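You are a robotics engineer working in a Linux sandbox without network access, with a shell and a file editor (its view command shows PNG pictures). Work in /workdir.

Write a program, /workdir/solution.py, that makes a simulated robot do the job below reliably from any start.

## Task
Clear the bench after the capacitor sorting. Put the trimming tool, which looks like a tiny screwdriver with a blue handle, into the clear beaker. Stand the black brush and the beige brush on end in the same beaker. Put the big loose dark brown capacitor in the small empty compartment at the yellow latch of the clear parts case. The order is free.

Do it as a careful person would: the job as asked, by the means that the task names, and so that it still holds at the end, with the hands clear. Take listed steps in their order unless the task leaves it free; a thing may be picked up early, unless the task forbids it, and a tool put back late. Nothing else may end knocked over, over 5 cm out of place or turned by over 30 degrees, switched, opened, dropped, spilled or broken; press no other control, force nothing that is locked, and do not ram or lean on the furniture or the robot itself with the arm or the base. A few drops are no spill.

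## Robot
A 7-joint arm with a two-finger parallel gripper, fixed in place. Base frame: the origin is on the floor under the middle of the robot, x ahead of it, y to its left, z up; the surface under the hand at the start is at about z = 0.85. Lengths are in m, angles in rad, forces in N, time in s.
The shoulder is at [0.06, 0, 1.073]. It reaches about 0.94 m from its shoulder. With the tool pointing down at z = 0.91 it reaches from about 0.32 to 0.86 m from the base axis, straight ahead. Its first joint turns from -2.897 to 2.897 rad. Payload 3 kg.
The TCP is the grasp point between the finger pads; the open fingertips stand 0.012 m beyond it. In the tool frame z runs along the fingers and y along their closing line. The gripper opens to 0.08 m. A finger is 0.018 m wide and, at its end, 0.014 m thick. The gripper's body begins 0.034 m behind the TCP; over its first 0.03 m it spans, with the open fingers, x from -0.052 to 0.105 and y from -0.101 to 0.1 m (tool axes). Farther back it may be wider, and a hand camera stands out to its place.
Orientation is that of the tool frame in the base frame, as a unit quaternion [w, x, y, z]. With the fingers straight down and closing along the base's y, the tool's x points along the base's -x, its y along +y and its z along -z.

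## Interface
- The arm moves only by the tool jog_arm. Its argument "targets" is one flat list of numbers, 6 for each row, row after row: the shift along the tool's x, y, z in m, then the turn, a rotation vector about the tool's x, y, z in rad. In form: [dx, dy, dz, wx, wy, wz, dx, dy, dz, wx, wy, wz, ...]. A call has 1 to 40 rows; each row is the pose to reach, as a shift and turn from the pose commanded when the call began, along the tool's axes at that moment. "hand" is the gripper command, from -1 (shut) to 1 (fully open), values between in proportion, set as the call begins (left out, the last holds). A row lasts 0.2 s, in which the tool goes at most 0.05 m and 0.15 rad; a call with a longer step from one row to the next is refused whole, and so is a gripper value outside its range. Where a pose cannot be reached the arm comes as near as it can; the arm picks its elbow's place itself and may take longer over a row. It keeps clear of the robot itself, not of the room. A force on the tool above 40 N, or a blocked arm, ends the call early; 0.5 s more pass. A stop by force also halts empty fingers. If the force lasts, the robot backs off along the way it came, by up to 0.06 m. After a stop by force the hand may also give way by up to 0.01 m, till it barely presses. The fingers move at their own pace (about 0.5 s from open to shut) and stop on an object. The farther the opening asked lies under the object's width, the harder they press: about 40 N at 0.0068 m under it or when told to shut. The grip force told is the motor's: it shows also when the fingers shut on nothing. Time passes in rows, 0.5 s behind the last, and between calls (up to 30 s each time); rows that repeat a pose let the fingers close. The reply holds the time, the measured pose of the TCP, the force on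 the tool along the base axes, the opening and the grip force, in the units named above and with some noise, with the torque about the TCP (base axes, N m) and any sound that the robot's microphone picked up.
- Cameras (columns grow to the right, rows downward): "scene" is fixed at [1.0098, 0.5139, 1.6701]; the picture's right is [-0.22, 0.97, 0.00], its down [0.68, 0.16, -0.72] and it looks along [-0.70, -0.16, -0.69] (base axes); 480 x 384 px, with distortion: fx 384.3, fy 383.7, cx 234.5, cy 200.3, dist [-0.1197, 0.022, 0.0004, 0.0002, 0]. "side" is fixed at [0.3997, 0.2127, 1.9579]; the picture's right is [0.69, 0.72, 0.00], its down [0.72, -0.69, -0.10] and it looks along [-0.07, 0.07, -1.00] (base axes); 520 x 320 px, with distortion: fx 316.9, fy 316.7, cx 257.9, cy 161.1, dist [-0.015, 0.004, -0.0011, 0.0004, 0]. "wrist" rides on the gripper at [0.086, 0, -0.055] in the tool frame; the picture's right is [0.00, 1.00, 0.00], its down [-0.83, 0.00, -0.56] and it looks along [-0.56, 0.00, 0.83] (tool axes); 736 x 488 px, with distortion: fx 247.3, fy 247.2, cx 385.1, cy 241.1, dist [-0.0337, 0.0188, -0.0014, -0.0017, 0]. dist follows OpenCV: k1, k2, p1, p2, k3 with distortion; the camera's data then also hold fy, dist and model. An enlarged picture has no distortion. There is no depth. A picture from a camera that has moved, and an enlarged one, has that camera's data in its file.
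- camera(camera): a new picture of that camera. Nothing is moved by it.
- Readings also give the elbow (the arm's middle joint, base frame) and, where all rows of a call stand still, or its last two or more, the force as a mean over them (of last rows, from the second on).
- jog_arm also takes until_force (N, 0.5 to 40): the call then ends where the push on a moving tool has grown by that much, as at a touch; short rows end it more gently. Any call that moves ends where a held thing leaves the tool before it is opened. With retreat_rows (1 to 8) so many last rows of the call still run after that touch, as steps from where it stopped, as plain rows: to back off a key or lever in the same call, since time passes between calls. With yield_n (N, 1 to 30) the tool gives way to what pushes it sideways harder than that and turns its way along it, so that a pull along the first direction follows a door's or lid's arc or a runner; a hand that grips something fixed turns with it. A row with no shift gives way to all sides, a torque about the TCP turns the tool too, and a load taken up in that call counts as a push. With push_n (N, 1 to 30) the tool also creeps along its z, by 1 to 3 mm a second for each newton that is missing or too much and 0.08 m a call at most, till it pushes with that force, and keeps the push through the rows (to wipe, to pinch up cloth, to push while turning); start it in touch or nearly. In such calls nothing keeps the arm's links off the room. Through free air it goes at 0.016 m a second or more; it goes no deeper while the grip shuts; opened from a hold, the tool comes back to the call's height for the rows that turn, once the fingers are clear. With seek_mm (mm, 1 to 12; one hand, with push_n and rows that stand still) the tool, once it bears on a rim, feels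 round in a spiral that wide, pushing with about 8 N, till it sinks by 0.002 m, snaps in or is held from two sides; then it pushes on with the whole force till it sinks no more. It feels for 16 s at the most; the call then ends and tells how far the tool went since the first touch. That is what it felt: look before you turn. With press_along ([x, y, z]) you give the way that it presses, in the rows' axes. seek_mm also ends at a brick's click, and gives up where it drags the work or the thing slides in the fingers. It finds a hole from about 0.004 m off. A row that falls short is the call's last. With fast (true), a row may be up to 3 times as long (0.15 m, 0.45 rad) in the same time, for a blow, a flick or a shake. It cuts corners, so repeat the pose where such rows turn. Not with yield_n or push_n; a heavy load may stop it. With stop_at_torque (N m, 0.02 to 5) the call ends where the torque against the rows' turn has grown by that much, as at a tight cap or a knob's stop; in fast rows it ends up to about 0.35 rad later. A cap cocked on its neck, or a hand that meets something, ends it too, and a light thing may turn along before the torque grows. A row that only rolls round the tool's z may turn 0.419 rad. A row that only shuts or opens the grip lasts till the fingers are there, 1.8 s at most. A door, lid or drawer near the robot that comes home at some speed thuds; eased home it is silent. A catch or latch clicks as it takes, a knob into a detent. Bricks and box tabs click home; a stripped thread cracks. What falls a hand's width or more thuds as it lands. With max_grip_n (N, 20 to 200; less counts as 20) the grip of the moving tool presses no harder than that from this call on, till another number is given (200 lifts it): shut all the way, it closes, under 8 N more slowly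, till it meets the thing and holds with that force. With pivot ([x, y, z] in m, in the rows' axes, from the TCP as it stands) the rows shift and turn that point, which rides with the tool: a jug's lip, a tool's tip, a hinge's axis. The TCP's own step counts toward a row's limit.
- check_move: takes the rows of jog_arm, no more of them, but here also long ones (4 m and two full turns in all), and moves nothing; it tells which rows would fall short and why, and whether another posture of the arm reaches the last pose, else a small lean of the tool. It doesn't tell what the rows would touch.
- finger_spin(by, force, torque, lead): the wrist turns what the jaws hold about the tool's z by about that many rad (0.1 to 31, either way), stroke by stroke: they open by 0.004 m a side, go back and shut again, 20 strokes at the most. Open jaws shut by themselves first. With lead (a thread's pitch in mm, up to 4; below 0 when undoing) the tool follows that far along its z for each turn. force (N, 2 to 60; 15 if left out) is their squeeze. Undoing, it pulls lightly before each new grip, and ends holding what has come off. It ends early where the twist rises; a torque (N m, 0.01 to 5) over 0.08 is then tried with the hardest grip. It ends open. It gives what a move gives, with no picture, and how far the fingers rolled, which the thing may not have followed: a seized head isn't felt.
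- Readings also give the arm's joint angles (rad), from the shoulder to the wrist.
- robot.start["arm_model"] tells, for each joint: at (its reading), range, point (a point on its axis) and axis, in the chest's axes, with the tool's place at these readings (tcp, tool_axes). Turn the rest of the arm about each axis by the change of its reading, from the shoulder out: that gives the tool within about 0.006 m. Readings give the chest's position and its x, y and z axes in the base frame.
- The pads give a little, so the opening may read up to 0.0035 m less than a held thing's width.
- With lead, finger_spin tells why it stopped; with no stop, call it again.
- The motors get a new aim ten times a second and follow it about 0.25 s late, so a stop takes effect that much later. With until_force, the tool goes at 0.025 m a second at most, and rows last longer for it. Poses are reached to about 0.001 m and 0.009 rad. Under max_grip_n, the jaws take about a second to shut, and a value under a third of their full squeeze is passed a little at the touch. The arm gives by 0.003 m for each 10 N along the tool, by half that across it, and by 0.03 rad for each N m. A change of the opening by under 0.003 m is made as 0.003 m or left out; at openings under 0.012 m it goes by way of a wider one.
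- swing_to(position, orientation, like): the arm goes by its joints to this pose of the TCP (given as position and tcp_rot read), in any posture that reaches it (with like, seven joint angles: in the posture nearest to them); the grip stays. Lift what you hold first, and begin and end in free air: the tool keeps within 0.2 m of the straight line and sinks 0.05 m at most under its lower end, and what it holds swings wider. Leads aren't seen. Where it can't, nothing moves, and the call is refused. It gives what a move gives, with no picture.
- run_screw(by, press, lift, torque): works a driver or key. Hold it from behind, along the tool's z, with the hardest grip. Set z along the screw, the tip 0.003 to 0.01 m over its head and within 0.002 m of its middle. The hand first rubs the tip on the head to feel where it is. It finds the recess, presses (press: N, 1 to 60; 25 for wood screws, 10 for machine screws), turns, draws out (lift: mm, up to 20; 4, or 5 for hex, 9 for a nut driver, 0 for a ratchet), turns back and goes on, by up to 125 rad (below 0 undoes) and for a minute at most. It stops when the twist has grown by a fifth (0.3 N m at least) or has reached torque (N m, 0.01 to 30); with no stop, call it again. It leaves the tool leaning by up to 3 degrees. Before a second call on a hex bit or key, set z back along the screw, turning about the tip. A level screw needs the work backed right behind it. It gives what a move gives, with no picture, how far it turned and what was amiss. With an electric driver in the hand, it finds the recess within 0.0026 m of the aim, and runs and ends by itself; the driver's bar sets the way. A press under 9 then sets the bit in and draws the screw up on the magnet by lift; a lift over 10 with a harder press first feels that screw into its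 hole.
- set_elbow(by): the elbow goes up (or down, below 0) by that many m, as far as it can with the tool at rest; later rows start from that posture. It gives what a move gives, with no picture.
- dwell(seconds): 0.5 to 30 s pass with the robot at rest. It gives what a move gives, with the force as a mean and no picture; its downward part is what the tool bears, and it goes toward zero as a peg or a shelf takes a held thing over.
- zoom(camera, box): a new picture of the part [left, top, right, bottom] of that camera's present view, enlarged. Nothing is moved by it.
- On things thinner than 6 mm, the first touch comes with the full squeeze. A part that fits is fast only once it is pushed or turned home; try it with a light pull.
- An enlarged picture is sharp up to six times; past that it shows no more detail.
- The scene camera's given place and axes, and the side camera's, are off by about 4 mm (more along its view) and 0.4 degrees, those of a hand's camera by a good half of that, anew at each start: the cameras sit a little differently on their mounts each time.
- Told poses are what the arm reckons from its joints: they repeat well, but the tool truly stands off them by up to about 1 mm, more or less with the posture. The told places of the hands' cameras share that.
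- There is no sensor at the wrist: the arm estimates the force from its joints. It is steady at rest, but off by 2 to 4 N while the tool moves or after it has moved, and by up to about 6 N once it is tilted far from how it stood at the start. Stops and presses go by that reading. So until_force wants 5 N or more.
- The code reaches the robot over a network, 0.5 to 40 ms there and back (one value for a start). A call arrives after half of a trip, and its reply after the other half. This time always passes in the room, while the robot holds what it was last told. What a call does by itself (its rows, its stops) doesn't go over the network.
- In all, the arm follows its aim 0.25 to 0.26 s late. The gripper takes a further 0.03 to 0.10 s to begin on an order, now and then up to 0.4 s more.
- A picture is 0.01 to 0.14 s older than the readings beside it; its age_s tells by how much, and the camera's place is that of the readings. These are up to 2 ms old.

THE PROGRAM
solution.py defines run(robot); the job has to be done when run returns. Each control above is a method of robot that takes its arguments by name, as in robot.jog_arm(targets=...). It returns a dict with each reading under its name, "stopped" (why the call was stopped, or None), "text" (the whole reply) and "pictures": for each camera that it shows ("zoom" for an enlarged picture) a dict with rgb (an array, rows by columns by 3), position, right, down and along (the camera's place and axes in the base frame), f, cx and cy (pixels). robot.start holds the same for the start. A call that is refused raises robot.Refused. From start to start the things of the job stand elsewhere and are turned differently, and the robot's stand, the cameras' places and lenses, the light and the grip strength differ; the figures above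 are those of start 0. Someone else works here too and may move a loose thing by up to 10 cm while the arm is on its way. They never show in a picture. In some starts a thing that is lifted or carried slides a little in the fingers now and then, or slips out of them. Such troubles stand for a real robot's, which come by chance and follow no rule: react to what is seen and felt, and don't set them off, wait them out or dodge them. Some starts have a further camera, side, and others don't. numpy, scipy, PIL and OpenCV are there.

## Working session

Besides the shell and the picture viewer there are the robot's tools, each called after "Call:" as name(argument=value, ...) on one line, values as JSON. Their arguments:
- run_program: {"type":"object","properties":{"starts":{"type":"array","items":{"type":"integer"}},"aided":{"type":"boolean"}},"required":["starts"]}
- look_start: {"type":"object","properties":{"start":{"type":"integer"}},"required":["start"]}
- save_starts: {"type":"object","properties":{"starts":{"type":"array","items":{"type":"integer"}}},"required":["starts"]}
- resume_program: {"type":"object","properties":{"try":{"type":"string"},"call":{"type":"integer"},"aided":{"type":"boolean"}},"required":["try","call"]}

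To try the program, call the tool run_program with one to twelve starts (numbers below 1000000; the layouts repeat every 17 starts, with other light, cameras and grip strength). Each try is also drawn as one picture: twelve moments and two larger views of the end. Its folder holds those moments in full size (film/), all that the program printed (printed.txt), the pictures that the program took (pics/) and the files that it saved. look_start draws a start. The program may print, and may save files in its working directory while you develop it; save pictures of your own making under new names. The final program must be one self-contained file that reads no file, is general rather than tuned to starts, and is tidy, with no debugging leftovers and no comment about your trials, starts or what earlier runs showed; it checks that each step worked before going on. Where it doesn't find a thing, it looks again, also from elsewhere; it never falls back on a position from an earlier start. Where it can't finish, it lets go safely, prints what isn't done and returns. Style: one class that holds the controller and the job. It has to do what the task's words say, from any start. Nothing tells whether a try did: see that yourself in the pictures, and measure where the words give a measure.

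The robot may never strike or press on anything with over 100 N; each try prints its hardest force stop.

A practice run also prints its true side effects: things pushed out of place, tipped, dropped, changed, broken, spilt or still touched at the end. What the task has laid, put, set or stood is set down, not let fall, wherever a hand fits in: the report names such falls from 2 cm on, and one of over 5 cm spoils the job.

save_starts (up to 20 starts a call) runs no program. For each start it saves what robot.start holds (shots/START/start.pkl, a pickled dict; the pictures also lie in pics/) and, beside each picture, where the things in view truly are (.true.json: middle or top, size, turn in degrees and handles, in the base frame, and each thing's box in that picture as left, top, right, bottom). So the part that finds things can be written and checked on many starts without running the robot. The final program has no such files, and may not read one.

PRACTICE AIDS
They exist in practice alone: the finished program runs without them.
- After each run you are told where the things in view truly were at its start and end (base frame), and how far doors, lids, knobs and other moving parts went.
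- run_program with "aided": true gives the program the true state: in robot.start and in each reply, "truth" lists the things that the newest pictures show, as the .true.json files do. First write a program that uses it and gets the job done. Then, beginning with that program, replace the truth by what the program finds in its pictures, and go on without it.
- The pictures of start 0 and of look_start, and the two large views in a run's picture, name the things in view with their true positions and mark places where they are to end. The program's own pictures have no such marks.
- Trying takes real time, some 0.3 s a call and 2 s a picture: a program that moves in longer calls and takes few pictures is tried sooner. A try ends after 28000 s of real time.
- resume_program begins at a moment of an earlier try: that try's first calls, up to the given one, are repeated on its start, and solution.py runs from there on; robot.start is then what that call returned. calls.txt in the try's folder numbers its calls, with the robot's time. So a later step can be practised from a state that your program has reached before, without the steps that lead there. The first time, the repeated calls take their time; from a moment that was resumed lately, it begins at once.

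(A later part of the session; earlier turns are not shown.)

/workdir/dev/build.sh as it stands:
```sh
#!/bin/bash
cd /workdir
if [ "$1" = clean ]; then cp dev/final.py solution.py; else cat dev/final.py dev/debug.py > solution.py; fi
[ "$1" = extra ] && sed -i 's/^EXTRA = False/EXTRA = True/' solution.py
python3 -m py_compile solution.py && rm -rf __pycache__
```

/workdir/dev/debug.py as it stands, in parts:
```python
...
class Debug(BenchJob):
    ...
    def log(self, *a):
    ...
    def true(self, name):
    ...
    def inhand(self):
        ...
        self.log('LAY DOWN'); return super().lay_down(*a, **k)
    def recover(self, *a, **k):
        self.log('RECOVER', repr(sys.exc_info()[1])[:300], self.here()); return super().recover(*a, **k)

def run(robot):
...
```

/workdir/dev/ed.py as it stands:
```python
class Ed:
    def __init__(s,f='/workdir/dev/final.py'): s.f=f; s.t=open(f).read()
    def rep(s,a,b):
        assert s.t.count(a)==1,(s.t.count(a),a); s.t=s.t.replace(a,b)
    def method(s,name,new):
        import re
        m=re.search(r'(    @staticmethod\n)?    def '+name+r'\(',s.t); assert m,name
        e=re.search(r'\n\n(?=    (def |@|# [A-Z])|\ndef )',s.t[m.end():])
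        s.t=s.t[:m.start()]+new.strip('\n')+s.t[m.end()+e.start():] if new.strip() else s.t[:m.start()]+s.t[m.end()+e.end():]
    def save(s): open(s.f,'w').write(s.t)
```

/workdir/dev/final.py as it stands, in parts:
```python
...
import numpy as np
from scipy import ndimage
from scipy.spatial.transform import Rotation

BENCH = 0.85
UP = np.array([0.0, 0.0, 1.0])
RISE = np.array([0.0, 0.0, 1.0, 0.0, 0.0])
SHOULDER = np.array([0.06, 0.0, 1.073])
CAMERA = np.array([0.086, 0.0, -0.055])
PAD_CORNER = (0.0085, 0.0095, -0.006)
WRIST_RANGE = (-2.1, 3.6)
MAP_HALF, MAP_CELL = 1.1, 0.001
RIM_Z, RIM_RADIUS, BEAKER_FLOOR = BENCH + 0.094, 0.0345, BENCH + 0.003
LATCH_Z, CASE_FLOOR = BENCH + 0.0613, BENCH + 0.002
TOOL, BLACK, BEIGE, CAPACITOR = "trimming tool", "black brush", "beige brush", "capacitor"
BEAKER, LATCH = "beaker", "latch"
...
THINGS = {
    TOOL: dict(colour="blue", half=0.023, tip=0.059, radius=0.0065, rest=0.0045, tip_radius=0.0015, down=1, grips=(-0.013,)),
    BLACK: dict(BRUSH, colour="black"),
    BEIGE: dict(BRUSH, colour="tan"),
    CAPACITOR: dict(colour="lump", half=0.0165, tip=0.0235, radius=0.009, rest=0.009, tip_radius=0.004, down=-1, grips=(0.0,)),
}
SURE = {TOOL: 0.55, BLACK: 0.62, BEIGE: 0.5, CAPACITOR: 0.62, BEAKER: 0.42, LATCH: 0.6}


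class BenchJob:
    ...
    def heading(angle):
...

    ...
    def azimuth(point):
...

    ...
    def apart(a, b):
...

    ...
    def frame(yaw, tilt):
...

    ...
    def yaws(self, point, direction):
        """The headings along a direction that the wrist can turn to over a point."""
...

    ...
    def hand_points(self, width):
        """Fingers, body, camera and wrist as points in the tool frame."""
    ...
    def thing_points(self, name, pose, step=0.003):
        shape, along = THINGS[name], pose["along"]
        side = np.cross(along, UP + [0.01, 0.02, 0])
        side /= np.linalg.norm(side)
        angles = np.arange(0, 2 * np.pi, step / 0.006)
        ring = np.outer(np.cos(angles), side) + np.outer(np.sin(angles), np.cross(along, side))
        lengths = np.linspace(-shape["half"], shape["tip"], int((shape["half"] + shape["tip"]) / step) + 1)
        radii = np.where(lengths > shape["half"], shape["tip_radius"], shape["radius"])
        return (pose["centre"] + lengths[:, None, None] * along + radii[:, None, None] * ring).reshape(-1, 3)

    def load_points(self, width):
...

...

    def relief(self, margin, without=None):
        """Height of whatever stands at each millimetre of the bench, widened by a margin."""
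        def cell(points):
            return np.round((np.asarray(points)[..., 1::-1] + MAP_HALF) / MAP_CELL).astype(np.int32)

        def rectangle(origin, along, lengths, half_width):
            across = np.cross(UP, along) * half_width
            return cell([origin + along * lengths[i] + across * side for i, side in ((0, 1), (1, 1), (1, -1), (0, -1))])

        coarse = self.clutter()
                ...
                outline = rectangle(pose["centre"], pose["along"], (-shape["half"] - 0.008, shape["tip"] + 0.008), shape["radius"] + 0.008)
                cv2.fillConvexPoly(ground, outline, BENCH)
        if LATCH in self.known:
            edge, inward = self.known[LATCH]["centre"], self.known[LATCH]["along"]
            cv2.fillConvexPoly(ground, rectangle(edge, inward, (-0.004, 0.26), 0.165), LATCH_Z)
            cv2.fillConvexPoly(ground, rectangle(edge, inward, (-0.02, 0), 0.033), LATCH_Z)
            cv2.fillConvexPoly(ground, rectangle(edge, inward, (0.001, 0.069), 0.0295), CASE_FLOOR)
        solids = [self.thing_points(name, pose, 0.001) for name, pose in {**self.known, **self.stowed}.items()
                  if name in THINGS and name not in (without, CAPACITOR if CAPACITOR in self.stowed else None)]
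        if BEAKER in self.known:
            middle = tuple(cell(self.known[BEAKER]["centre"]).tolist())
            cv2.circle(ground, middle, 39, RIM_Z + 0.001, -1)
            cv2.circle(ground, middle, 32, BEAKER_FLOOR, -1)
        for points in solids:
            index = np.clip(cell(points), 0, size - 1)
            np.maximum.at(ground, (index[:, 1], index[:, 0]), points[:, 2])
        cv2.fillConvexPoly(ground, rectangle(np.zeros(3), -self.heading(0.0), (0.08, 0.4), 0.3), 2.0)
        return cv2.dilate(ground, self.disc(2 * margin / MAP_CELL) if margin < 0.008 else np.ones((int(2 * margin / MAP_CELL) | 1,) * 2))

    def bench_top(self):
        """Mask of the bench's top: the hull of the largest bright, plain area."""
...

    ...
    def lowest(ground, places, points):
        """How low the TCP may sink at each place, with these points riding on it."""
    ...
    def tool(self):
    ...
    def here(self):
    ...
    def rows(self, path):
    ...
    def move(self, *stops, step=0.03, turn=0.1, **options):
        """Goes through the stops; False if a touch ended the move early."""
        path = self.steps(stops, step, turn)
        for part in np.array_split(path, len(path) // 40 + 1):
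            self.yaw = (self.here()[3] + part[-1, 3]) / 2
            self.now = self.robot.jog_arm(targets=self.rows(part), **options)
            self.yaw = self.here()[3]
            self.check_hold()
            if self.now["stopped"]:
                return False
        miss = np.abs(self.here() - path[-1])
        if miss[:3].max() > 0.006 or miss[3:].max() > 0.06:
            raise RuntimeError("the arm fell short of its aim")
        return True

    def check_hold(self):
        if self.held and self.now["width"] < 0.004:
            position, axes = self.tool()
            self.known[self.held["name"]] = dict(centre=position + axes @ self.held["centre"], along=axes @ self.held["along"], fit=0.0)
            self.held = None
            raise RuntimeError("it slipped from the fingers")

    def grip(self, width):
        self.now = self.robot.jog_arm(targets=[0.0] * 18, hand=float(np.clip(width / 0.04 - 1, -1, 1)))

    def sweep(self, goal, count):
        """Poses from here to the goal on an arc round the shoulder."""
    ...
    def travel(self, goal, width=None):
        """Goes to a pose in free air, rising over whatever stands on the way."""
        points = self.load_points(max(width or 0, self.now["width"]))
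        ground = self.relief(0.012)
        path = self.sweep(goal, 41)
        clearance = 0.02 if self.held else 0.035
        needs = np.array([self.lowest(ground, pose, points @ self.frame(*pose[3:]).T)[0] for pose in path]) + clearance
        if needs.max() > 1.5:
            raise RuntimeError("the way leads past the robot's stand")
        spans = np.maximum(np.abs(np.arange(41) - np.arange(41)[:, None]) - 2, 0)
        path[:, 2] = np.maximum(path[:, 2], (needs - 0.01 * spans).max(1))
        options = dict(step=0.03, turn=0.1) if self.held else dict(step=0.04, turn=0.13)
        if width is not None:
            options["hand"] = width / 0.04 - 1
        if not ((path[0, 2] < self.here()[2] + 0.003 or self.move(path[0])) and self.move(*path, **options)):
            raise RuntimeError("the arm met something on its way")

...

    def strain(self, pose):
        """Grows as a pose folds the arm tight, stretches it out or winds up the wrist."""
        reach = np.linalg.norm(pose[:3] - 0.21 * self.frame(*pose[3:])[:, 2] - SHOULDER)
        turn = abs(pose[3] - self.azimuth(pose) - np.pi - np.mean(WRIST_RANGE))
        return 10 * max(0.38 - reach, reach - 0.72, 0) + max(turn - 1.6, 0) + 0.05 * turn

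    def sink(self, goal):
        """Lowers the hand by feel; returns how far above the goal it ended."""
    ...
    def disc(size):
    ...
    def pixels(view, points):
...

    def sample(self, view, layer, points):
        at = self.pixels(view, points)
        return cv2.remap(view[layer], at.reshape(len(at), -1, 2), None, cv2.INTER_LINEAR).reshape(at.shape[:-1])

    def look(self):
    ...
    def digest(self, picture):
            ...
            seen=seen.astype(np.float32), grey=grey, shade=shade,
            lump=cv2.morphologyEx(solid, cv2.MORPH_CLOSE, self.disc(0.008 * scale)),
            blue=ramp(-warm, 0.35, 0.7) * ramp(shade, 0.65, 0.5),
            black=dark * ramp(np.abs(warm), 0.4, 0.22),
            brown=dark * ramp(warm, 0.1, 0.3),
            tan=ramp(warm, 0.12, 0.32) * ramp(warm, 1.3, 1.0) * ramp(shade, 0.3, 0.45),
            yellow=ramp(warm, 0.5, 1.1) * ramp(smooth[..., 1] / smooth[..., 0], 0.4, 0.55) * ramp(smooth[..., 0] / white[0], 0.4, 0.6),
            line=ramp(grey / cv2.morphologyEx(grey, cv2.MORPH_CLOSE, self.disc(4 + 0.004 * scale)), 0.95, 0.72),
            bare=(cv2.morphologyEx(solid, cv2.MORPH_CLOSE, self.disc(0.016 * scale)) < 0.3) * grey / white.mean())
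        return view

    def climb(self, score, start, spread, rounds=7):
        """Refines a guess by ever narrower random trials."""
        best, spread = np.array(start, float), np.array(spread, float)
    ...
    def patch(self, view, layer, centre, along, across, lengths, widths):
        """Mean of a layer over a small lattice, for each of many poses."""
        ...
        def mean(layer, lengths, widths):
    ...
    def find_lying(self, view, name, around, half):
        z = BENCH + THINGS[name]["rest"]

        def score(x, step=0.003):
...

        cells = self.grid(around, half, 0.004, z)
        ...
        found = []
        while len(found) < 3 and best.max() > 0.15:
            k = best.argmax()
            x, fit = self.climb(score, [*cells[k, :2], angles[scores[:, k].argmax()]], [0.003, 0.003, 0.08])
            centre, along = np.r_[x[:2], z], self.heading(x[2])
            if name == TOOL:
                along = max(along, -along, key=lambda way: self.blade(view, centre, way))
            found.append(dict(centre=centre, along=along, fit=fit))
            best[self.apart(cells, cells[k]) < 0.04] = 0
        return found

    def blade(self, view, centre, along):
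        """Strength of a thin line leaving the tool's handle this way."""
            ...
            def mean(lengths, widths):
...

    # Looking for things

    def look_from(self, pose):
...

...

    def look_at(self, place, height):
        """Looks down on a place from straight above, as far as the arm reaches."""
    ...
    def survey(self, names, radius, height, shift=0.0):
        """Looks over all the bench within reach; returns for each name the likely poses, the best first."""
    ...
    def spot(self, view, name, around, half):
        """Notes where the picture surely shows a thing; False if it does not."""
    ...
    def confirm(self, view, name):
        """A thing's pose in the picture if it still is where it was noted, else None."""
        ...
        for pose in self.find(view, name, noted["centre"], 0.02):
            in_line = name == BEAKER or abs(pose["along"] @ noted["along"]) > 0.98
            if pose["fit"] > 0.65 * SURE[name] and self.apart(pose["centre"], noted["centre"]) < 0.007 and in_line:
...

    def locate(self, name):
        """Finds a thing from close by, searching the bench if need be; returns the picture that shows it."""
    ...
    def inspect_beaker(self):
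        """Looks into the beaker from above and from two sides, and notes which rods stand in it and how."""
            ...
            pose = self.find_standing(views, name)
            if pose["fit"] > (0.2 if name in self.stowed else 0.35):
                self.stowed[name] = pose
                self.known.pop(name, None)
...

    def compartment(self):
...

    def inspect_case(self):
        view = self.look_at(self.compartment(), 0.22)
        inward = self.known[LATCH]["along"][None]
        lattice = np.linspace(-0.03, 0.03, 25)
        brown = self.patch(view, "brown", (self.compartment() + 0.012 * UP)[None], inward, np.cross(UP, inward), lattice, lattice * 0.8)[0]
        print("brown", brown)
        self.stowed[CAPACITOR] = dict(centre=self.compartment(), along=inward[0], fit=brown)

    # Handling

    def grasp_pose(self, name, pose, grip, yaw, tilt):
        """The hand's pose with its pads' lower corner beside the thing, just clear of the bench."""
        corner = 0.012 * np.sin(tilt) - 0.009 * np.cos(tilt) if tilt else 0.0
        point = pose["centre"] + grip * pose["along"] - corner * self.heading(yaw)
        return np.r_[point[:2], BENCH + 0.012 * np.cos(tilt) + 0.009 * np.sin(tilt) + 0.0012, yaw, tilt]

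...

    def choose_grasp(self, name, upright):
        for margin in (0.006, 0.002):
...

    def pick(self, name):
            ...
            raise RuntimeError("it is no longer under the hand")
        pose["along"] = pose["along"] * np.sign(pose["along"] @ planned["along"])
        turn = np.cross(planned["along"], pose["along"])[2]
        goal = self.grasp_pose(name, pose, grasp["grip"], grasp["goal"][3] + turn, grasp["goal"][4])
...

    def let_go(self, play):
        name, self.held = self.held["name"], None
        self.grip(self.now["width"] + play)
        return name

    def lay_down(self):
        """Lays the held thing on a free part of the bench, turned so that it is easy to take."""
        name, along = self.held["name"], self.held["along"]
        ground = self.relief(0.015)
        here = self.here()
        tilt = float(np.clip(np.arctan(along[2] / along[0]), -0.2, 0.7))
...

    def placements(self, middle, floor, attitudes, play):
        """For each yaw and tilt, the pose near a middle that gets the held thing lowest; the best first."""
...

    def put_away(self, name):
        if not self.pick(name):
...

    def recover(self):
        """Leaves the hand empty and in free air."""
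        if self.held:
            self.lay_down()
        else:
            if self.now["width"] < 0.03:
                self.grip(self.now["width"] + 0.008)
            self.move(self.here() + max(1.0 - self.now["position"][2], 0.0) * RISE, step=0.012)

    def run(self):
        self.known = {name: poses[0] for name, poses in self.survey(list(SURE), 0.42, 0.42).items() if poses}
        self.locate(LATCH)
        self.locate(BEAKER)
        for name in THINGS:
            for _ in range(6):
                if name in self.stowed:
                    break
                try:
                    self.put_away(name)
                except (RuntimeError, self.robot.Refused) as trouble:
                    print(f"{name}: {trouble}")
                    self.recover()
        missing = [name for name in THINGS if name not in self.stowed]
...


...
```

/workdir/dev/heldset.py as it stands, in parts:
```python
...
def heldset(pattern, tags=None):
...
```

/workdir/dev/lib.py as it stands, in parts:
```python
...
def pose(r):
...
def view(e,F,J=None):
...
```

View /tmp/a.png

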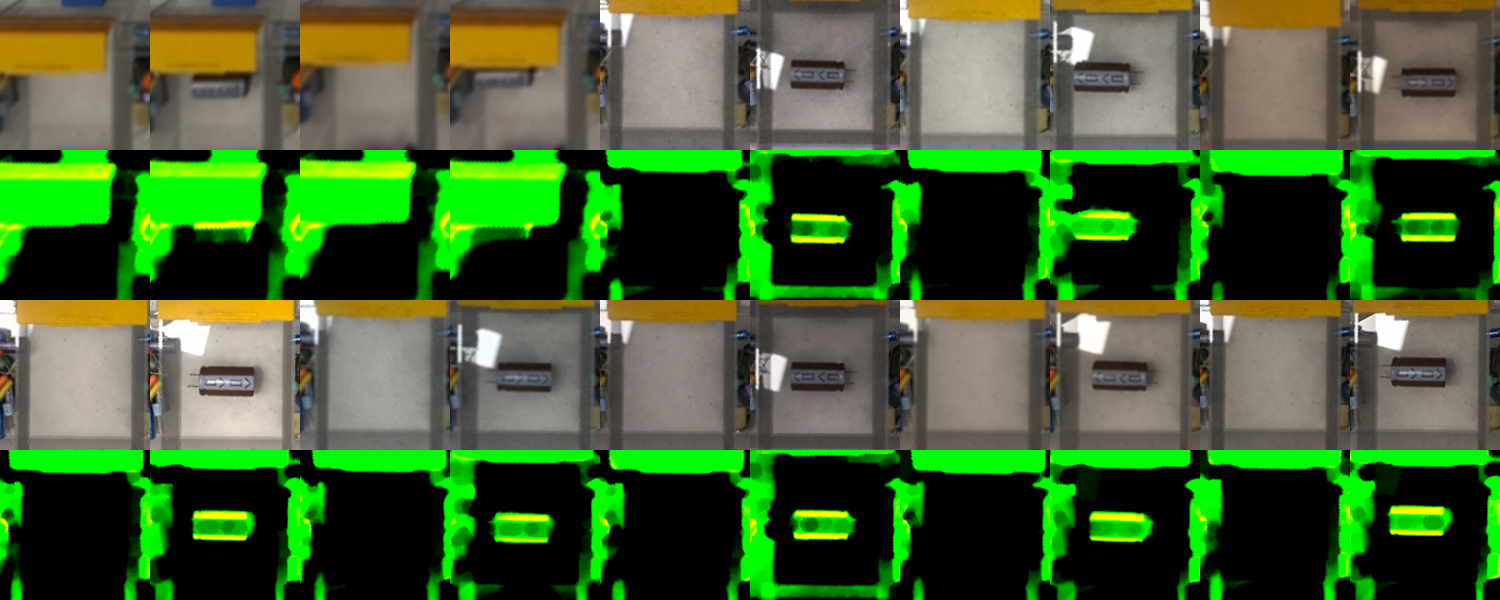

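```bash
cd /workdir && cp dev/final.py dev/v2.py && cat > /tmp/e.py <<'E'
import sys; sys.path.insert(0,'dev')
from ed import Ed
e=Ed()
e.rep("from scipy import ndimage\n","from scipy import ndimage, optimize\n")
e.rep("CAMERA = np.array([0.086, 0.0, -0.055])\n","POLE = np.array([-0.167, 0.166])\nCAMERA = np.array([0.086, 0.0, -0.055])\n")
e.rep("""        lengths = np.linspace(-shape["half"], shape["tip"], int((shape["half"] + shape["tip"]) / step) + 1)
        radii = np.where(lengths > shape["half"], shape["tip_radius"], shape["radius"])
""","""        back = shape["tip" if name == CAPACITOR else "half"]
        lengths = np.linspace(-back, shape["tip"], int((back + shape["tip"]) / step) + 1)
        radii = np.where(np.abs(lengths) > shape["half"], shape["tip_radius"], shape["radius"])
""")
e.rep('''    def relief(self, margin, without=None):
        """Height of whatever stands at each millimetre of the bench, widened by a margin."""''',
'''    def relief(self, margin, without=None, stray=0.0):
        """Height of whatever stands at each millimetre of the bench, widened by a margin; the beaker may have strayed."""''')
e.rep("""            cv2.circle(ground, middle, 32, BEAKER_FLOOR, -1)
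""","""            cv2.circle(ground, middle, 32, BEAKER_FLOOR, -1)
            if stray:
                top = BENCH + 0.125 if {BLACK, BEIGE} & set(self.stowed) else RIM_Z
                ground = np.maximum(ground, cv2.circle(np.zeros_like(ground), middle, 39 + int(stray / MAP_CELL), top, -1))
""")
e.rep("        cv2.fillConvexPoly(ground, rectangle(np.zeros(3), -self.heading(0.0), (0.08, 0.4), 0.3), 2.0)\n","")
e.rep("""        ground = self.relief(0.012)
        path = self.sweep(goal, 41)""","""        ground = self.relief(0.012, stray=0.1 if self.held and self.held["name"] != CAPACITOR else 0.0)
        path = self.sweep(goal, 41)""")
e.rep("""        if needs.max() > 1.5:
            raise RuntimeError("the way leads past the robot's stand")
""","")
e.method("reaches",'''
    def wrist(self, pose):
        return pose[..., :3] - 0.21 * self.frame(pose[..., 3], pose[..., 4])[..., 2]

    def reaches(self, goal):
        """Whether the arm can go over to a pose and down onto it, clear of the pole on its stand."""
        path = self.sweep(goal, 12)[1:]
        path[:, 2] = max(self.now["position"][2], goal[2] + 0.1)
        return (self.apart(self.wrist(path), POLE).min() > 0.17
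                and "would fall short" not in self.robot.check_move(targets=self.rows(np.vstack([path, goal]))))
''')
e.method("strain",'''
    def strain(self, pose):
        """Grows as a pose folds the arm tight, stretches it out, nears the pole or winds up the wrist."""
        reach = np.linalg.norm(self.wrist(pose) - SHOULDER)
        turn = abs(pose[3] - self.azimuth(pose) - np.pi - np.mean(WRIST_RANGE))
        return 10 * max(0.38 - reach, reach - 0.72, 0.22 - self.apart(self.wrist(pose), POLE), 0) + max(turn - 1.6, 0) + 0.05 * turn
''')
e.rep("""        self.now = self.robot.jog_arm(targets=[0.0] * 18, hand=float(np.clip(width / 0.04 - 1, -1, 1)))
""","""        self.now = self.robot.jog_arm(targets=[0.0] * 18, hand=float(np.clip(width / 0.04 - 1, -1, 1)), max_grip_n=60)
""")
e.rep("""    def sample(self, view, layer, points):
        at = self.pixels(view, points)
        return cv2.remap(view[layer], at.reshape(len(at), -1, 2), None, cv2.INTER_LINEAR).reshape(at.shape[:-1])
""","""    def sample(self, view, layer, points, interpolation=cv2.INTER_LINEAR):
        at = self.pixels(view, points)
        return cv2.remap(view[layer], at.reshape(len(at), -1, 2), None, interpolation).reshape(at.shape[:-1])
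""")
e.rep("""            bare=(cv2.morphologyEx(solid, cv2.MORPH_CLOSE, self.disc(0.016 * scale)) < 0.3) * grey / white.mean())
""","""            bare=(cv2.morphologyEx(solid, cv2.MORPH_CLOSE, self.disc(0.016 * scale)) < 0.3) * grey / white.mean())
        for layer, dx, dy in (("sides", 1, 0), ("ends", 0, 1)):
            slope = np.linalg.norm(cv2.Sobel(cv2.GaussianBlur(smooth, (0, 0), 0.6), cv2.CV_32F, dx, dy), axis=2)
            view[layer] = slope / (cv2.dilate(slope, np.ones((1 + 8 * dy, 1 + 8 * dx), np.uint8)) + 25)
""")
e.rep("""        while len(found) < 3 and best.max() > 0.15:
            k = best.argmax()
            x, fit = self.climb(score, [*cells[k, :2], angles[scores[:, k].argmax()]], [0.003, 0.003, 0.08])
            centre, along = np.r_[x[:2], z], self.heading(x[2])
            if name == TOOL:
                along = max(along, -along, key=lambda way: self.blade(view, centre, way))
            found.append(dict(centre=centre, along=along, fit=fit))
""","""        while len(found) < 6 and best.max() > 0.15:
            k = best.argmax()
            x, fit = self.climb(score, [*cells[k, :2], angles[scores[:, k].argmax()]], [0.003, 0.003, 0.08])
            turned = x + [0, 0, np.pi] + np.arange(-0.03, 0.03, 0.002)[:, None] * self.heading(x[2])
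            both_ways = [dict(centre=np.r_[x[:2], z], along=self.heading(x[2]), fit=fit)
                         for x, fit in ((x, fit), self.climb(score, turned[score(turned).argmax()], [0.002, 0.002, 0.04]))]
            if name == TOOL:
                min(both_ways, key=lambda pose: self.blade(view, pose["centre"], pose["along"]))["fit"] -= 0.1
            found += both_ways
""")
e.rep('''    # Looking for things
''','''    def find_held(self, view):
        """The held rod's pose in the tool frame, from the outline of the face that it turns to the camera."""
        name, centre, along = (self.held[key] for key in ("name", "centre", "along"))
        shape = THINGS[name]
        half, grip, angle = shape["half"], -centre @ along, np.arctan2(along[2], along[0])
        sides = np.array([(s, y, 0.004) for s in np.linspace(0.004 - half, half - 0.004, 24)
                          for y in (shape["radius"] - 0.0001, 0.0001 - shape["radius"])])
        ends = [(-half, 0.003, 0.004), (half, 0.003, 0.004), (shape["tip"], min(shape["tip_radius"] / 2, 0.003), 0.001)]
        ends = np.array([(s, y, h) for s, width, h in ends for y in np.linspace(-width, width, 4)])
        bounds = np.array([0.018, 0.018, 0.35, 0.001, 0.015])

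        def poses(x):
            way = np.c_[np.cos(angle + x[:, 2]), x[:, 4], np.sin(angle + x[:, 2])]
            return centre + grip * (along - way) + x[:, [0, 3, 1]], way

        def score(x):
            middle, way = poses(x)
            across = np.broadcast_to([0.0, 1.0, 0.0], way.shape)
            axes = np.stack([way, across, np.cross(across, way) * np.sign(along[0])], 1)
            along_sides, at_ends = (self.sample(view, layer, view["tcp"] + (middle[:, None] + points @ axes) @ view["axes"].T, cv2.INTER_CUBIC).mean(1)
                                    for layer, points in (("sides", sides), ("ends", ends)))
            return 0.7 * along_sides + 0.3 * at_ends - 0.035 * np.linalg.norm((x / bounds)[:, :3], axis=1)

        best = optimize.differential_evolution(
            lambda x: -score(x.T), np.c_[-bounds, bounds], strategy="rand1bin", popsize=40, maxiter=70, tol=0, mutation=(0.3, 0.8),
            recombination=0.9, seed=0, polish=False, x0=np.zeros(5), updating="deferred", vectorized=True)
        middle, way = poses(best.x[None] * [1, 1, 1, 0, 0])
        return dict(centre=middle[0], along=way[0], fit=-best.fun)

    # Looking for things
''')
e.rep("""            in_line = name == BEAKER or abs(pose["along"] @ noted["along"]) > 0.98""","""            in_line = name == BEAKER or pose["along"] @ noted["along"] > 0.98""")
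e.rep("""        pose["along"] = pose["along"] * np.sign(pose["along"] @ planned["along"])\n""","")
e.save()
E
python3 /tmp/e.py && cat > /tmp/t.py <<'E'
import sys,time; sys.path.insert(0,'dev')
from heldset import *
import final as F
from final import *
rng=np.random.default_rng(0); R={}
for d,e,h,c,a in heldset('007*'):
    if h['name']==CAPACITOR or e['tag'] not in('look_from',): continue
    J,v=view(e,F)
    if 'start28' in d and h['name']==BEIGE: print('flipped',round(J.find_held(v)['fit'],2)); continue
    for mode in (0,1,2):
        t=[0,rng.uniform(-0.2,0.2),rng.choice([-0.6,0.6])][mode]; Rm=Rot.from_rotvec([0,t,0]).as_matrix()
        J.held=dict(h,centre=Rm@h['centre']+(mode>0)*rng.uniform(-0.009,0.009,3)*[1,0,1],along=Rm@h['along'])
        r=J.find_held(v); c2,a2=r['centre'],r['along']
        sh=THINGS[h['name']]; s=sh['tip'] if sh['down']>0 else -sh['half']
        err=(c2+s*a2)-(c+s*a); n=np.cross(a,[0,1,0]); g=-c@a; eg=(c2+g*a2)-(c+g*a)
        R.setdefault((h['name'],mode),[]).append([err@a*1e3,err@n*1e3,eg@n*1e3,np.degrees(a2@n),r['fit']])
np.set_printoptions(suppress=True)
for k,A in R.items(): print(k,len(A)); print(np.percentile(A,[0,10,50,90,100],axis=0).round(2).T.tolist())
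E
python3 /tmp/t.py
```

```text
flipped 0.84
flipped 0.74
flipped 0.74
flipped 0.73
flipped 0.73
flipped 0.82
flipped 0.8
flipped 0.73
flipped 0.73
flipped 0.72
flipped 0.73
flipped 0.79
flipped 0.79
flipped 0.72
flipped 0.71
('trimming tool', 0) 21
[[-2.5, -2.46, -1.48, -0.39, -0.18], [-5.5, -5.31, 1.31, 2.25, 3.33], [0.45, 0.56, 1.13, 1.87, 2.43], [-4.99, -4.85, -0.56, 1.07, 1.16], [0.82, 0.82, 0.87, 0.93, 0.95]]
('trimming tool', 1) 21
[[-2.49, -2.43, -1.5, -0.37, -0.16], [-6.99, -5.34, 1.26, 2.17, 3.39], [0.36, 0.55, 1.07, 1.81, 2.59], [-5.96, -4.85, -0.45, 1.16, 1.28], [0.81, 0.82, 0.86, 0.92, 0.94]]
('trimming tool', 2) 21
[[-7.8, -6.26, -4.53, -2.9, -1.28], [-21.08, -16.29, 16.65, 26.56, 29.09], [-6.44, -4.24, -1.52, 8.48, 9.09], [-22.69, -19.52, 14.95, 22.64, 25.44], [0.65, 0.72, 0.75, 0.78, 0.8]]
('black brush', 0) 14
[[-1.23, -1.14, 0.03, 0.36, 1.03], [-4.61, -4.49, -3.12, -1.81, -1.37], [1.31, 1.7, 2.95, 4.03, 4.31], [2.47, 2.64, 3.32, 4.98, 5.03], [0.84, 0.85, 0.87, 0.9, 0.91]]
('black brush', 1) 14
[[-1.37, -1.12, 0.02, 0.35, 0.93], [-4.69, -4.51, -3.02, -1.81, -1.47], [1.44, 1.77, 3.01, 4.12, 4.3], [2.55, 2.62, 3.31, 4.93, 5.22], [0.82, 0.85, 0.86, 0.89, 0.9]]
('black brush', 2) 14
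[[-12.96, -5.71, 0.64, 8.02, 8.33], [-18.32, -12.46, 10.37, 14.93, 16.46], [-14.55, -14.25, -9.57, 12.66, 16.83], [-14.87, -14.71, -13.77, 15.36, 15.96], [0.63, 0.65, 0.67, 0.69, 0.7]]
('beige brush', 0) 18
[[-1.06, -0.98, -0.15, 2.03, 2.3], [-16.81, -4.69, -2.72, -1.26, -1.11], [1.1, 1.26, 2.48, 4.21, 11.08], [1.42, 1.69, 2.93, 4.43, 16.76], [0.78, 0.79, 0.83, 0.88, 0.9]]
('beige brush', 1) 18
[[-1.37, -1.03, -0.47, 2.03, 2.26], [-16.78, -4.69, -3.14, -1.66, -1.09], [1.03, 1.17, 2.82, 4.24, 11.12], [1.43, 1.7, 3.31, 4.45, 16.77], [0.76, 0.79, 0.83, 0.88, 0.89]]
('beige brush', 2) 18
[[-14.29, -10.1, 0.77, 8.13, 24.95], [-47.74, -31.66, -3.73, 14.07, 34.47], [-18.09, -16.53, -0.97, 12.05, 15.78], [-22.02, -17.83, 4.81, 21.27, 22.07], [0.57, 0.59, 0.63, 0.78, 0.82]]
```

```bash
cd /workdir && cat > /tmp/t.py <<'E'
import sys,time,types; sys.path.insert(0,'dev')
from heldset import *
import final as F
src=open('dev/final.py').read()
S=[]
for d,e,h,c,a in heldset('007*'):
    if h['name']=='capacitor' or e['tag'] not in('look_from',) or ('start28' in d and h['name']=='beige brush') or ('start33' in d and e['n']==93): continue
    J,v=view(e,F); S.append((J,{k:v[k] for k in('sides','ends','tcp','axes','eye','lens')},h,c,a))
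for w,th,hh in [('0.00015','0.002','0.004'),('0.00015','0.001','0.004'),('0.0001','0.002','0.004'),('0.0002','0.002','0.004'),('0.00015','0.003','0.004')]:
    M=types.ModuleType('m'); exec(src.replace('0.0001,',w+',').replace('0.0001 -',w+' -').replace('0.003), 0.001)]','0.003), %s)]'%th),M.__dict__)
    R={}
    for J,v,h,c,a in S:
        r=M.BenchJob.find_held(J,v); c2,a2=r['centre'],r['along']
        sh=F.THINGS[h['name']]; s=sh['tip'] if sh['down']>0 else -sh['half']
        err=(c2+s*a2)-(c+s*a); n=np.cross(a,[0,1,0]); g=-c@a; eg=(c2+g*a2)-(c+g*a)
        R.setdefault(h['name'],[]).append([err@a*1e3,err@n*1e3,eg@n*1e3])
    print(w,th)
    for k,A in R.items(): print('  ',k[:5],np.percentile(A,[0,50,100],axis=0).round(1).T.tolist())
E
python3 /tmp/t.py
```

```text
0.00015 0.002
   trimm [[-2.6, -1.5, -0.2], [-6.0, 1.1, 4.2], [0.4, 1.1, 2.2]]
   black [[-1.1, 0.3, 1.2], [-4.2, -2.6, -0.9], [0.5, 2.0, 3.3]]
   beige [[-0.9, 0.2, 2.1], [-4.4, -1.7, -0.1], [0.3, 1.6, 3.3]]
0.00015 0.001
   trimm [[-2.5, -1.5, -0.1], [-6.9, 0.1, 3.3], [0.3, 1.0, 2.3]]
   black [[-1.2, 0.0, 0.9], [-4.5, -3.1, -1.3], [1.4, 3.0, 4.4]]
   beige [[-1.1, -0.5, 2.1], [-4.8, -2.0, -1.1], [1.3, 2.5, 4.3]]
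0.0001 0.002
   trimm [[-2.5, -1.5, -0.2], [-4.6, 1.1, 4.1], [0.5, 1.2, 2.5]]
   black [[-1.1, 0.3, 1.2], [-4.1, -2.7, -1.0], [0.4, 2.0, 3.4]]
   beige [[-0.9, -0.2, 2.1], [-4.6, -2.0, -0.3], [0.3, 1.8, 3.4]]
0.0002 0.002
   trimm [[-2.6, -1.4, 0.5], [-6.0, -3.4, 4.1], [-0.9, 0.9, 2.1]]
   black [[-1.1, 0.2, 1.2], [-4.1, -2.6, -0.8], [0.6, 2.0, 3.4]]
   beige [[-1.0, -0.4, 2.1], [-4.6, -2.1, 0.1], [0.4, 2.0, 3.4]]
0.00015 0.003
   trimm [[-2.6, -1.5, 0.4], [-5.4, 1.9, 4.9], [-0.7, 1.2, 2.3]]
   black [[-0.9, 0.5, 1.5], [-3.7, -2.0, -0.4], [-0.6, 1.0, 2.3]]
   beige [[-0.7, 0.2, 2.1], [-4.1, -1.6, 1.6], [-0.6, 0.9, 2.4]]
```

```bash
cd /workdir && cat > /tmp/e.py <<'E'
import sys; sys.path.insert(0,'dev')
from ed import Ed
e=Ed()
e.rep("0.003), 0.001)]","0.003), 0.0025)]")
e.rep("""                  if name in THINGS and name not in (without, CAPACITOR if CAPACITOR in self.stowed else None)]""","""                  if name in THINGS and name != without]""")
e.rep("""SURE = {""","""PLACES = {TOOL: BEAKER, BLACK: BEAKER, BEIGE: BEAKER, CAPACITOR: LATCH}
SURE = {""")
e.rep("""LATCH: 0.6}
""","""LATCH: 0.6}
TRIES = 6
""")
e.method("check_hold",'''
    def check_hold(self):
        if self.held and self.now["width"] < 0.004:
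            self.end_hold()
            raise RuntimeError("it slipped from the fingers")

    def end_hold(self):
        position, axes = self.tool()
        self.known[self.held["name"]] = dict(centre=position + axes @ self.held["centre"], along=axes @ self.held["along"], fit=0.0)
        self.held = None
''')
e.rep("""            if pose["fit"] > (0.2 if name in self.stowed else 0.35):
""","""            expected, seen_before = name in self.stowed, self.stowed.get(name, {}).get("fit")
            if pose["fit"] > (0.1 if seen_before else 0.25 if expected else 0.4):
""")
e.method("inspect_case",'''
    def inspect_case(self):
        """Looks into the compartment and notes whether the capacitor lies in it."""
        view = self.look_at(self.compartment(), 0.22)
        if not self.spot(view, LATCH, self.known[LATCH]["centre"], 0.05):
            view = self.locate(LATCH)
        centre, inward = self.compartment() + 0.012 * UP, self.known[LATCH]["along"]
        across, lattice = np.cross(UP, inward), np.linspace(-0.028, 0.028, 40)
        brown = self.patch(view, "brown", centre[None], inward[None], across[None], lattice, lattice * 0.83)[0]
        if brown > 0.015:
            self.stowed[CAPACITOR] = dict(centre=centre, along=across, fit=brown)
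            self.known.pop(CAPACITOR, None)
        else:
            self.stowed.pop(CAPACITOR, None)
''')
e.rep("0.009 * np.sin(tilt) + 0.0012,","0.009 * np.sin(tilt) + 0.0015,")
e.method("grasps",'''
    def grasps(self, name, pose, ground, for_standing):
        """The grasps that the surroundings leave room for, the best first."""
        shape = THINGS[name]
        if for_standing:
            grips, ways, tilts = shape["grips"], (shape["down"],), (0.7, 0.56, 0.42)
        else:
            grips, ways, tilts = shape["half"] * np.array([0] if name == CAPACITOR else [0, 0.4, -0.4, 0.8, -0.8]), (1, -1), (0.0, 0.4)
        found = []
        for grip, way, tilt, play in itertools.product(grips, ways, tilts, (0.02, 0.01)):
            for yaw in self.yaws(pose["centre"], way * pose["along"]):
                goal = self.grasp_pose(name, pose, grip, yaw, tilt)
                width = 2 * shape["radius"] + play
                cost = self.strain(goal) + 2 * abs(tilt - tilts[0]) + 50 * (0.02 - play) + 30 * abs(grip - grips[0])
                if self.lowest(ground, goal, self.hand_points(width) @ self.frame(yaw, tilt).T)[0] < goal[2]:
                    found.append(dict(goal=goal, grip=grip, width=width, cost=cost))
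        return sorted(found, key=lambda grasp: grasp["cost"])
''')
e.method("choose_grasp",'''
    def choose_grasp(self, name, for_standing):
        for margin in (0.006, 0.002):
            for grasp in self.grasps(name, self.known[name], self.relief(margin, name), for_standing)[:8]:
                if (grasp["cost"] < 2 or not for_standing) and self.reaches(grasp["goal"]):
                    return grasp
        return None
''')
e.method("pick",'''
    def pick(self, name, to_move_it):
        """Takes a thing up; returns whether the grasp is one to put it away with."""
        view = self.locate(name)
        if BEAKER in self.known and not self.confirm(view, BEAKER):
            self.spot(view, BEAKER, self.known[BEAKER]["centre"], 0.12)
        grasp = None if name == CAPACITOR or to_move_it else self.choose_grasp(name, True)
        ready = name == CAPACITOR or grasp is not None
        grasp = grasp or self.choose_grasp(name, False)
        if grasp is None:
            raise RuntimeError("there is no room for the fingers")
        self.travel(grasp["goal"] + 0.06 * RISE, grasp["width"])
        planned, pose = self.known[name], self.confirm(self.look(), name)
        if pose is None:
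            raise RuntimeError("it is no longer under the hand")
        turn = np.cross(planned["along"], pose["along"])[2]
        goal = self.grasp_pose(name, pose, grasp["grip"], grasp["goal"][3] + turn, grasp["goal"][4])
        self.move(np.r_[goal[:2], self.here()[2], goal[3:]])
        if self.sink(goal) > 0.004:
            raise RuntimeError("the hand met something on its way down")
        self.grip(0)
        if not -0.006 < self.now["width"] - 2 * THINGS[name]["radius"] < 0.003:
            raise RuntimeError("the fingers did not close on it")
        position, axes = self.tool()
        self.held = dict(name=name, origin=goal, centre=(pose["centre"] - position) @ axes * [1, 0, 1], along=pose["along"] @ axes * [1, 0, 1])
        del self.known[name]
        self.move(self.here() + 0.03 * RISE, step=0.01)
        return ready

    def has_slid(self, view):
        """Whether the held rod sits otherwise in the fingers than noted; if so, notes how."""
        if self.held["name"] == CAPACITOR:
            return False
        shape, pose = THINGS[self.held["name"]], self.find_held(view)
        if pose["fit"] < 0.6:
            raise RuntimeError("it sits askew in the fingers")
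        shifts = pose["centre"] - self.held["centre"] + np.outer([-shape["half"], shape["tip"]], pose["along"] - self.held["along"])
        if np.linalg.norm(shifts, axis=1).max() < 0.007:
            return False
        self.held.update(pose)
        return True
''')
e.method("let_go",'''
    def let_go(self, play):
        self.end_hold()
        self.grip(self.now["width"] + play)

    def set_down(self, goal):
        self.sink(goal)
        self.let_go(0.016)
        self.move(self.here() + 0.05 * RISE, step=0.01)
''')
e.method("lay_down",'''
    def free_places(self):
        """Poses that lay the held thing on a free part of the bench, turned so that it is easy to take."""
        name, along = self.held["name"], self.held["along"]
        ground = self.relief(0.015)
        tilt = float(np.clip(np.arctan(along[2] / along[0]), -0.2, 0.7))
        room = cv2.distanceTransform(self.bench_top() & (self.bareness > 0.5), cv2.DIST_L2, 3)[::5, ::5]
        cells = self.bench_cells[::5, ::5]
        costs = self.apart(cells, self.here()) + np.abs(self.apart(cells, SHOULDER) - 0.5) - 0.012 * np.minimum(room, 20) + 9 * (room < 8)
        points = self.load_points(self.now["width"] + 0.02)
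        for place, turn in itertools.product(cells.reshape(-1, 3)[np.argsort(costs.ravel())[:60]], (1.2, -1.2, 0.6, -0.6, 1.8, 0.0, 2.4)):
            yaw = self.azimuth(place) + np.pi + turn
            axes = self.frame(yaw, tilt)
            goal = np.r_[(place - axes @ self.held["centre"])[:2], BENCH - (points @ axes[2]).min() + 0.0005, yaw, tilt]
            pose = dict(centre=place, along=self.heading(yaw) * np.sign(along[0]))
            if (self.lowest(ground, goal, points @ axes.T)[0] < goal[2]
                    and any(grasp["cost"] < 0.7 for grasp in self.grasps(name, pose, ground, name != CAPACITOR))):
                yield goal

    def lay_down(self):
        goal = next(filter(self.reaches, itertools.islice(self.free_places(), 12)), self.held["origin"])
        self.travel(goal + 0.02 * RISE)
        self.set_down(goal)
''')
e.method("stow",'''
    def choose_placement(self, play):
        if self.held["name"] == CAPACITOR:
            middle, floor = self.compartment(), CASE_FLOOR
            along_wall = np.cross(UP, self.known[LATCH]["along"])
            attitudes = [(yaw, tilt) for way in (1, -1) for yaw in self.yaws(middle, way * along_wall) for tilt in (-0.3, -0.15, 0.15, 0.3)]
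        else:
            middle, floor = self.known[BEAKER]["centre"], BEAKER_FLOOR
            down = THINGS[self.held["name"]]["down"] * self.held["along"]
            upright = np.arctan2(down[2], down[0]) - np.pi / 2
            attitudes = [(self.azimuth(middle) + np.pi + turn, upright + lean) for turn in np.arange(*WRIST_RANGE, 0.3) for lean in (0.17, 0.3)]
        for placement in self.placements(middle, floor, attitudes, play)[:14]:
            if placement["gap"] < 0.045 and self.reaches(placement["goal"]):
                return placement["goal"]
        raise RuntimeError("the hand finds no way in")

    def stow(self):
        """Lowers the held thing into its place and lets go of it there."""
        name = self.held["name"]
        mark = PLACES[name]
        play, height = (0.007, 0.11) if mark == BEAKER else (0.005, 0.06)
        touches = 0
        for _ in range(TRIES):
            goal = self.choose_placement(play)
            above = goal + height * RISE
            view = self.look_from(np.r_[above[:4], max(above[4], -0.6)])
            slid = self.has_slid(view)
            if not self.confirm(view, mark):
                self.locate(mark)
            elif not slid:
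                if above[4] < -0.6:
                    self.travel(above)
                if self.sink(goal) < 0.008:
                    self.let_go(play)
                    self.stowed[name] = self.known[name]
                    away = np.r_[-0.025 * self.frame(*goal[3:])[:, 2] + 0.015 * UP, 0, 0] if mark == BEAKER else 0.03 * RISE
                    self.move(self.here() + away, step=0.006)
                    self.move(self.here() + 0.05 * RISE, step=0.012, hand=-0.3)
                    return
                self.move(above, step=0.01)
                self.locate(mark)
                touches += 1
                if touches == 2:
                    break
        raise RuntimeError("it does not go in")
''')
e.method("put_away",'''
    def put_away(self, name, move_it_first):
        if PLACES[name] not in self.known:
            self.locate(PLACES[name])
        if not self.pick(name, move_it_first):
            self.lay_down()
            if not self.pick(name, False):
                raise RuntimeError("it cannot be taken by its end")
        self.stow()

    def inspect(self, name):
        if PLACES[name] in self.known:
            self.inspect_case() if name == CAPACITOR else self.inspect_beaker()

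    def back_off(self):
        if self.now["width"] < 0.03:
            self.grip(self.now["width"] + 0.008)
        self.move(self.here() + max(BENCH + 0.15 - self.now["position"][2], 0.0) * RISE, step=0.012)

    def attempt(self, step, *arguments):
        """Runs a step; tells what went wrong, if anything, and returns whether it worked."""
        try:
            step(*arguments)
        except (RuntimeError, self.robot.Refused) as trouble:
            print(f"{step.__name__.replace('_', ' ').capitalize()} {' '.join(filter(THINGS.__contains__, map(str, arguments)))}: {trouble}")
            return False
        return True
''')
e.method("recover",'''
    def recover(self):
        """Leaves the hand empty and in free air."""
        for _ in range(2):
            if self.held:
                self.attempt(self.lay_down)
        if self.held:
            self.attempt(self.set_down, self.here() + (BENCH - self.now["position"][2]) * RISE)
        self.attempt(self.back_off)

    def get_bearings(self):
        self.known = {name: poses[0] for name, poses in self.survey(list(SURE), 0.42, 0.42).items() if poses}
        for mark in (LATCH, BEAKER):
            self.attempt(self.locate, mark)
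''')
e.method("run",'''
    def run(self):
        self.attempt(self.get_bearings)
        tries = dict.fromkeys(THINGS, 0)
        while waiting := [name for name in THINGS if name not in self.stowed and tries[name] < TRIES]:
            name = min(waiting, key=lambda name: tries[name] // 3)
            tries[name] += 1
            if not self.attempt(self.put_away, name, tries[name] % 3 == 0):
                self.recover()
            self.attempt(self.inspect, name)
        missing = [name for name in THINGS if name not in self.stowed]
        print("Not put away: " + ", ".join(missing) if missing else "The bench is cleared.")
''')
e.save()
d=Ed('/workdir/dev/debug.py')
d.rep("""    def recover(self, *a, **k):
        self.log('RECOVER', repr(sys.exc_info()[1])[:300], self.here()); return super().recover(*a, **k)
""","""    def attempt(self, step, *a):
        def wrapped(*b):
            try: step(*b)
            except Exception as t:
                self.log('TROUBLE', step.__name__, repr(t)[:300], self.here(), np.round(self.now['joint angles'], 1)); raise
        wrapped.__name__ = step.__name__
        return super().attempt(wrapped, *a)
    def find_held(self, view):
        p = super().find_held(view); h = self.held; sh = THINGS[h['name']]
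        self.log(' gauge', round(p['fit'], 2), np.round(1000 * (p['centre'] - h['centre'] + np.outer([-sh['half'], sh['tip']], p['along'] - h['along']))[:, [0, 2]], 1))
        return p
    def has_slid(self, view):
        r = super().has_slid(view)
        if r: self.log('SLID'); self.inhand()
        return r
    def inspect_case(self):
        super().inspect_case(); t = self.true(CAPACITOR)
        self.log(' case', self.stowed.get(CAPACITOR, {}).get('fit'), 'true', t and np.round(1000 * (np.array(t[1]['centre']) - self.compartment())))
""")
d.save()
E
python3 /tmp/e.py && dev/build.sh && tail -30 dev/final.py
```

```text
    def recover(self):
        """Leaves the hand empty and in free air."""
        for _ in range(2):
            if self.held:
                self.attempt(self.lay_down)
        if self.held:
            self.attempt(self.set_down, self.here() + (BENCH - self.now["position"][2]) * RISE)
        self.attempt(self.back_off)

    def get_bearings(self):
        self.known = {name: poses[0] for name, poses in self.survey(list(SURE), 0.42, 0.42).items() if poses}
        for mark in (LATCH, BEAKER):
            self.attempt(self.locate, mark)

    def run(self):
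        self.attempt(self.get_bearings)
        tries = dict.fromkeys(THINGS, 0)
        while waiting := [name for name in THINGS if name not in self.stowed and tries[name] < TRIES]:
            name = min(waiting, key=lambda name: tries[name] // 3)
            tries[name] += 1
            if not self.attempt(self.put_away, name, tries[name] % 3 == 0):
                self.recover()
            self.attempt(self.inspect, name)
        missing = [name for name in THINGS if name not in self.stowed]
        print("Not put away: " + ", ".join(missing) if missing else "The bench is cleared.")


def run(robot):
    BenchJob(robot).run()
```

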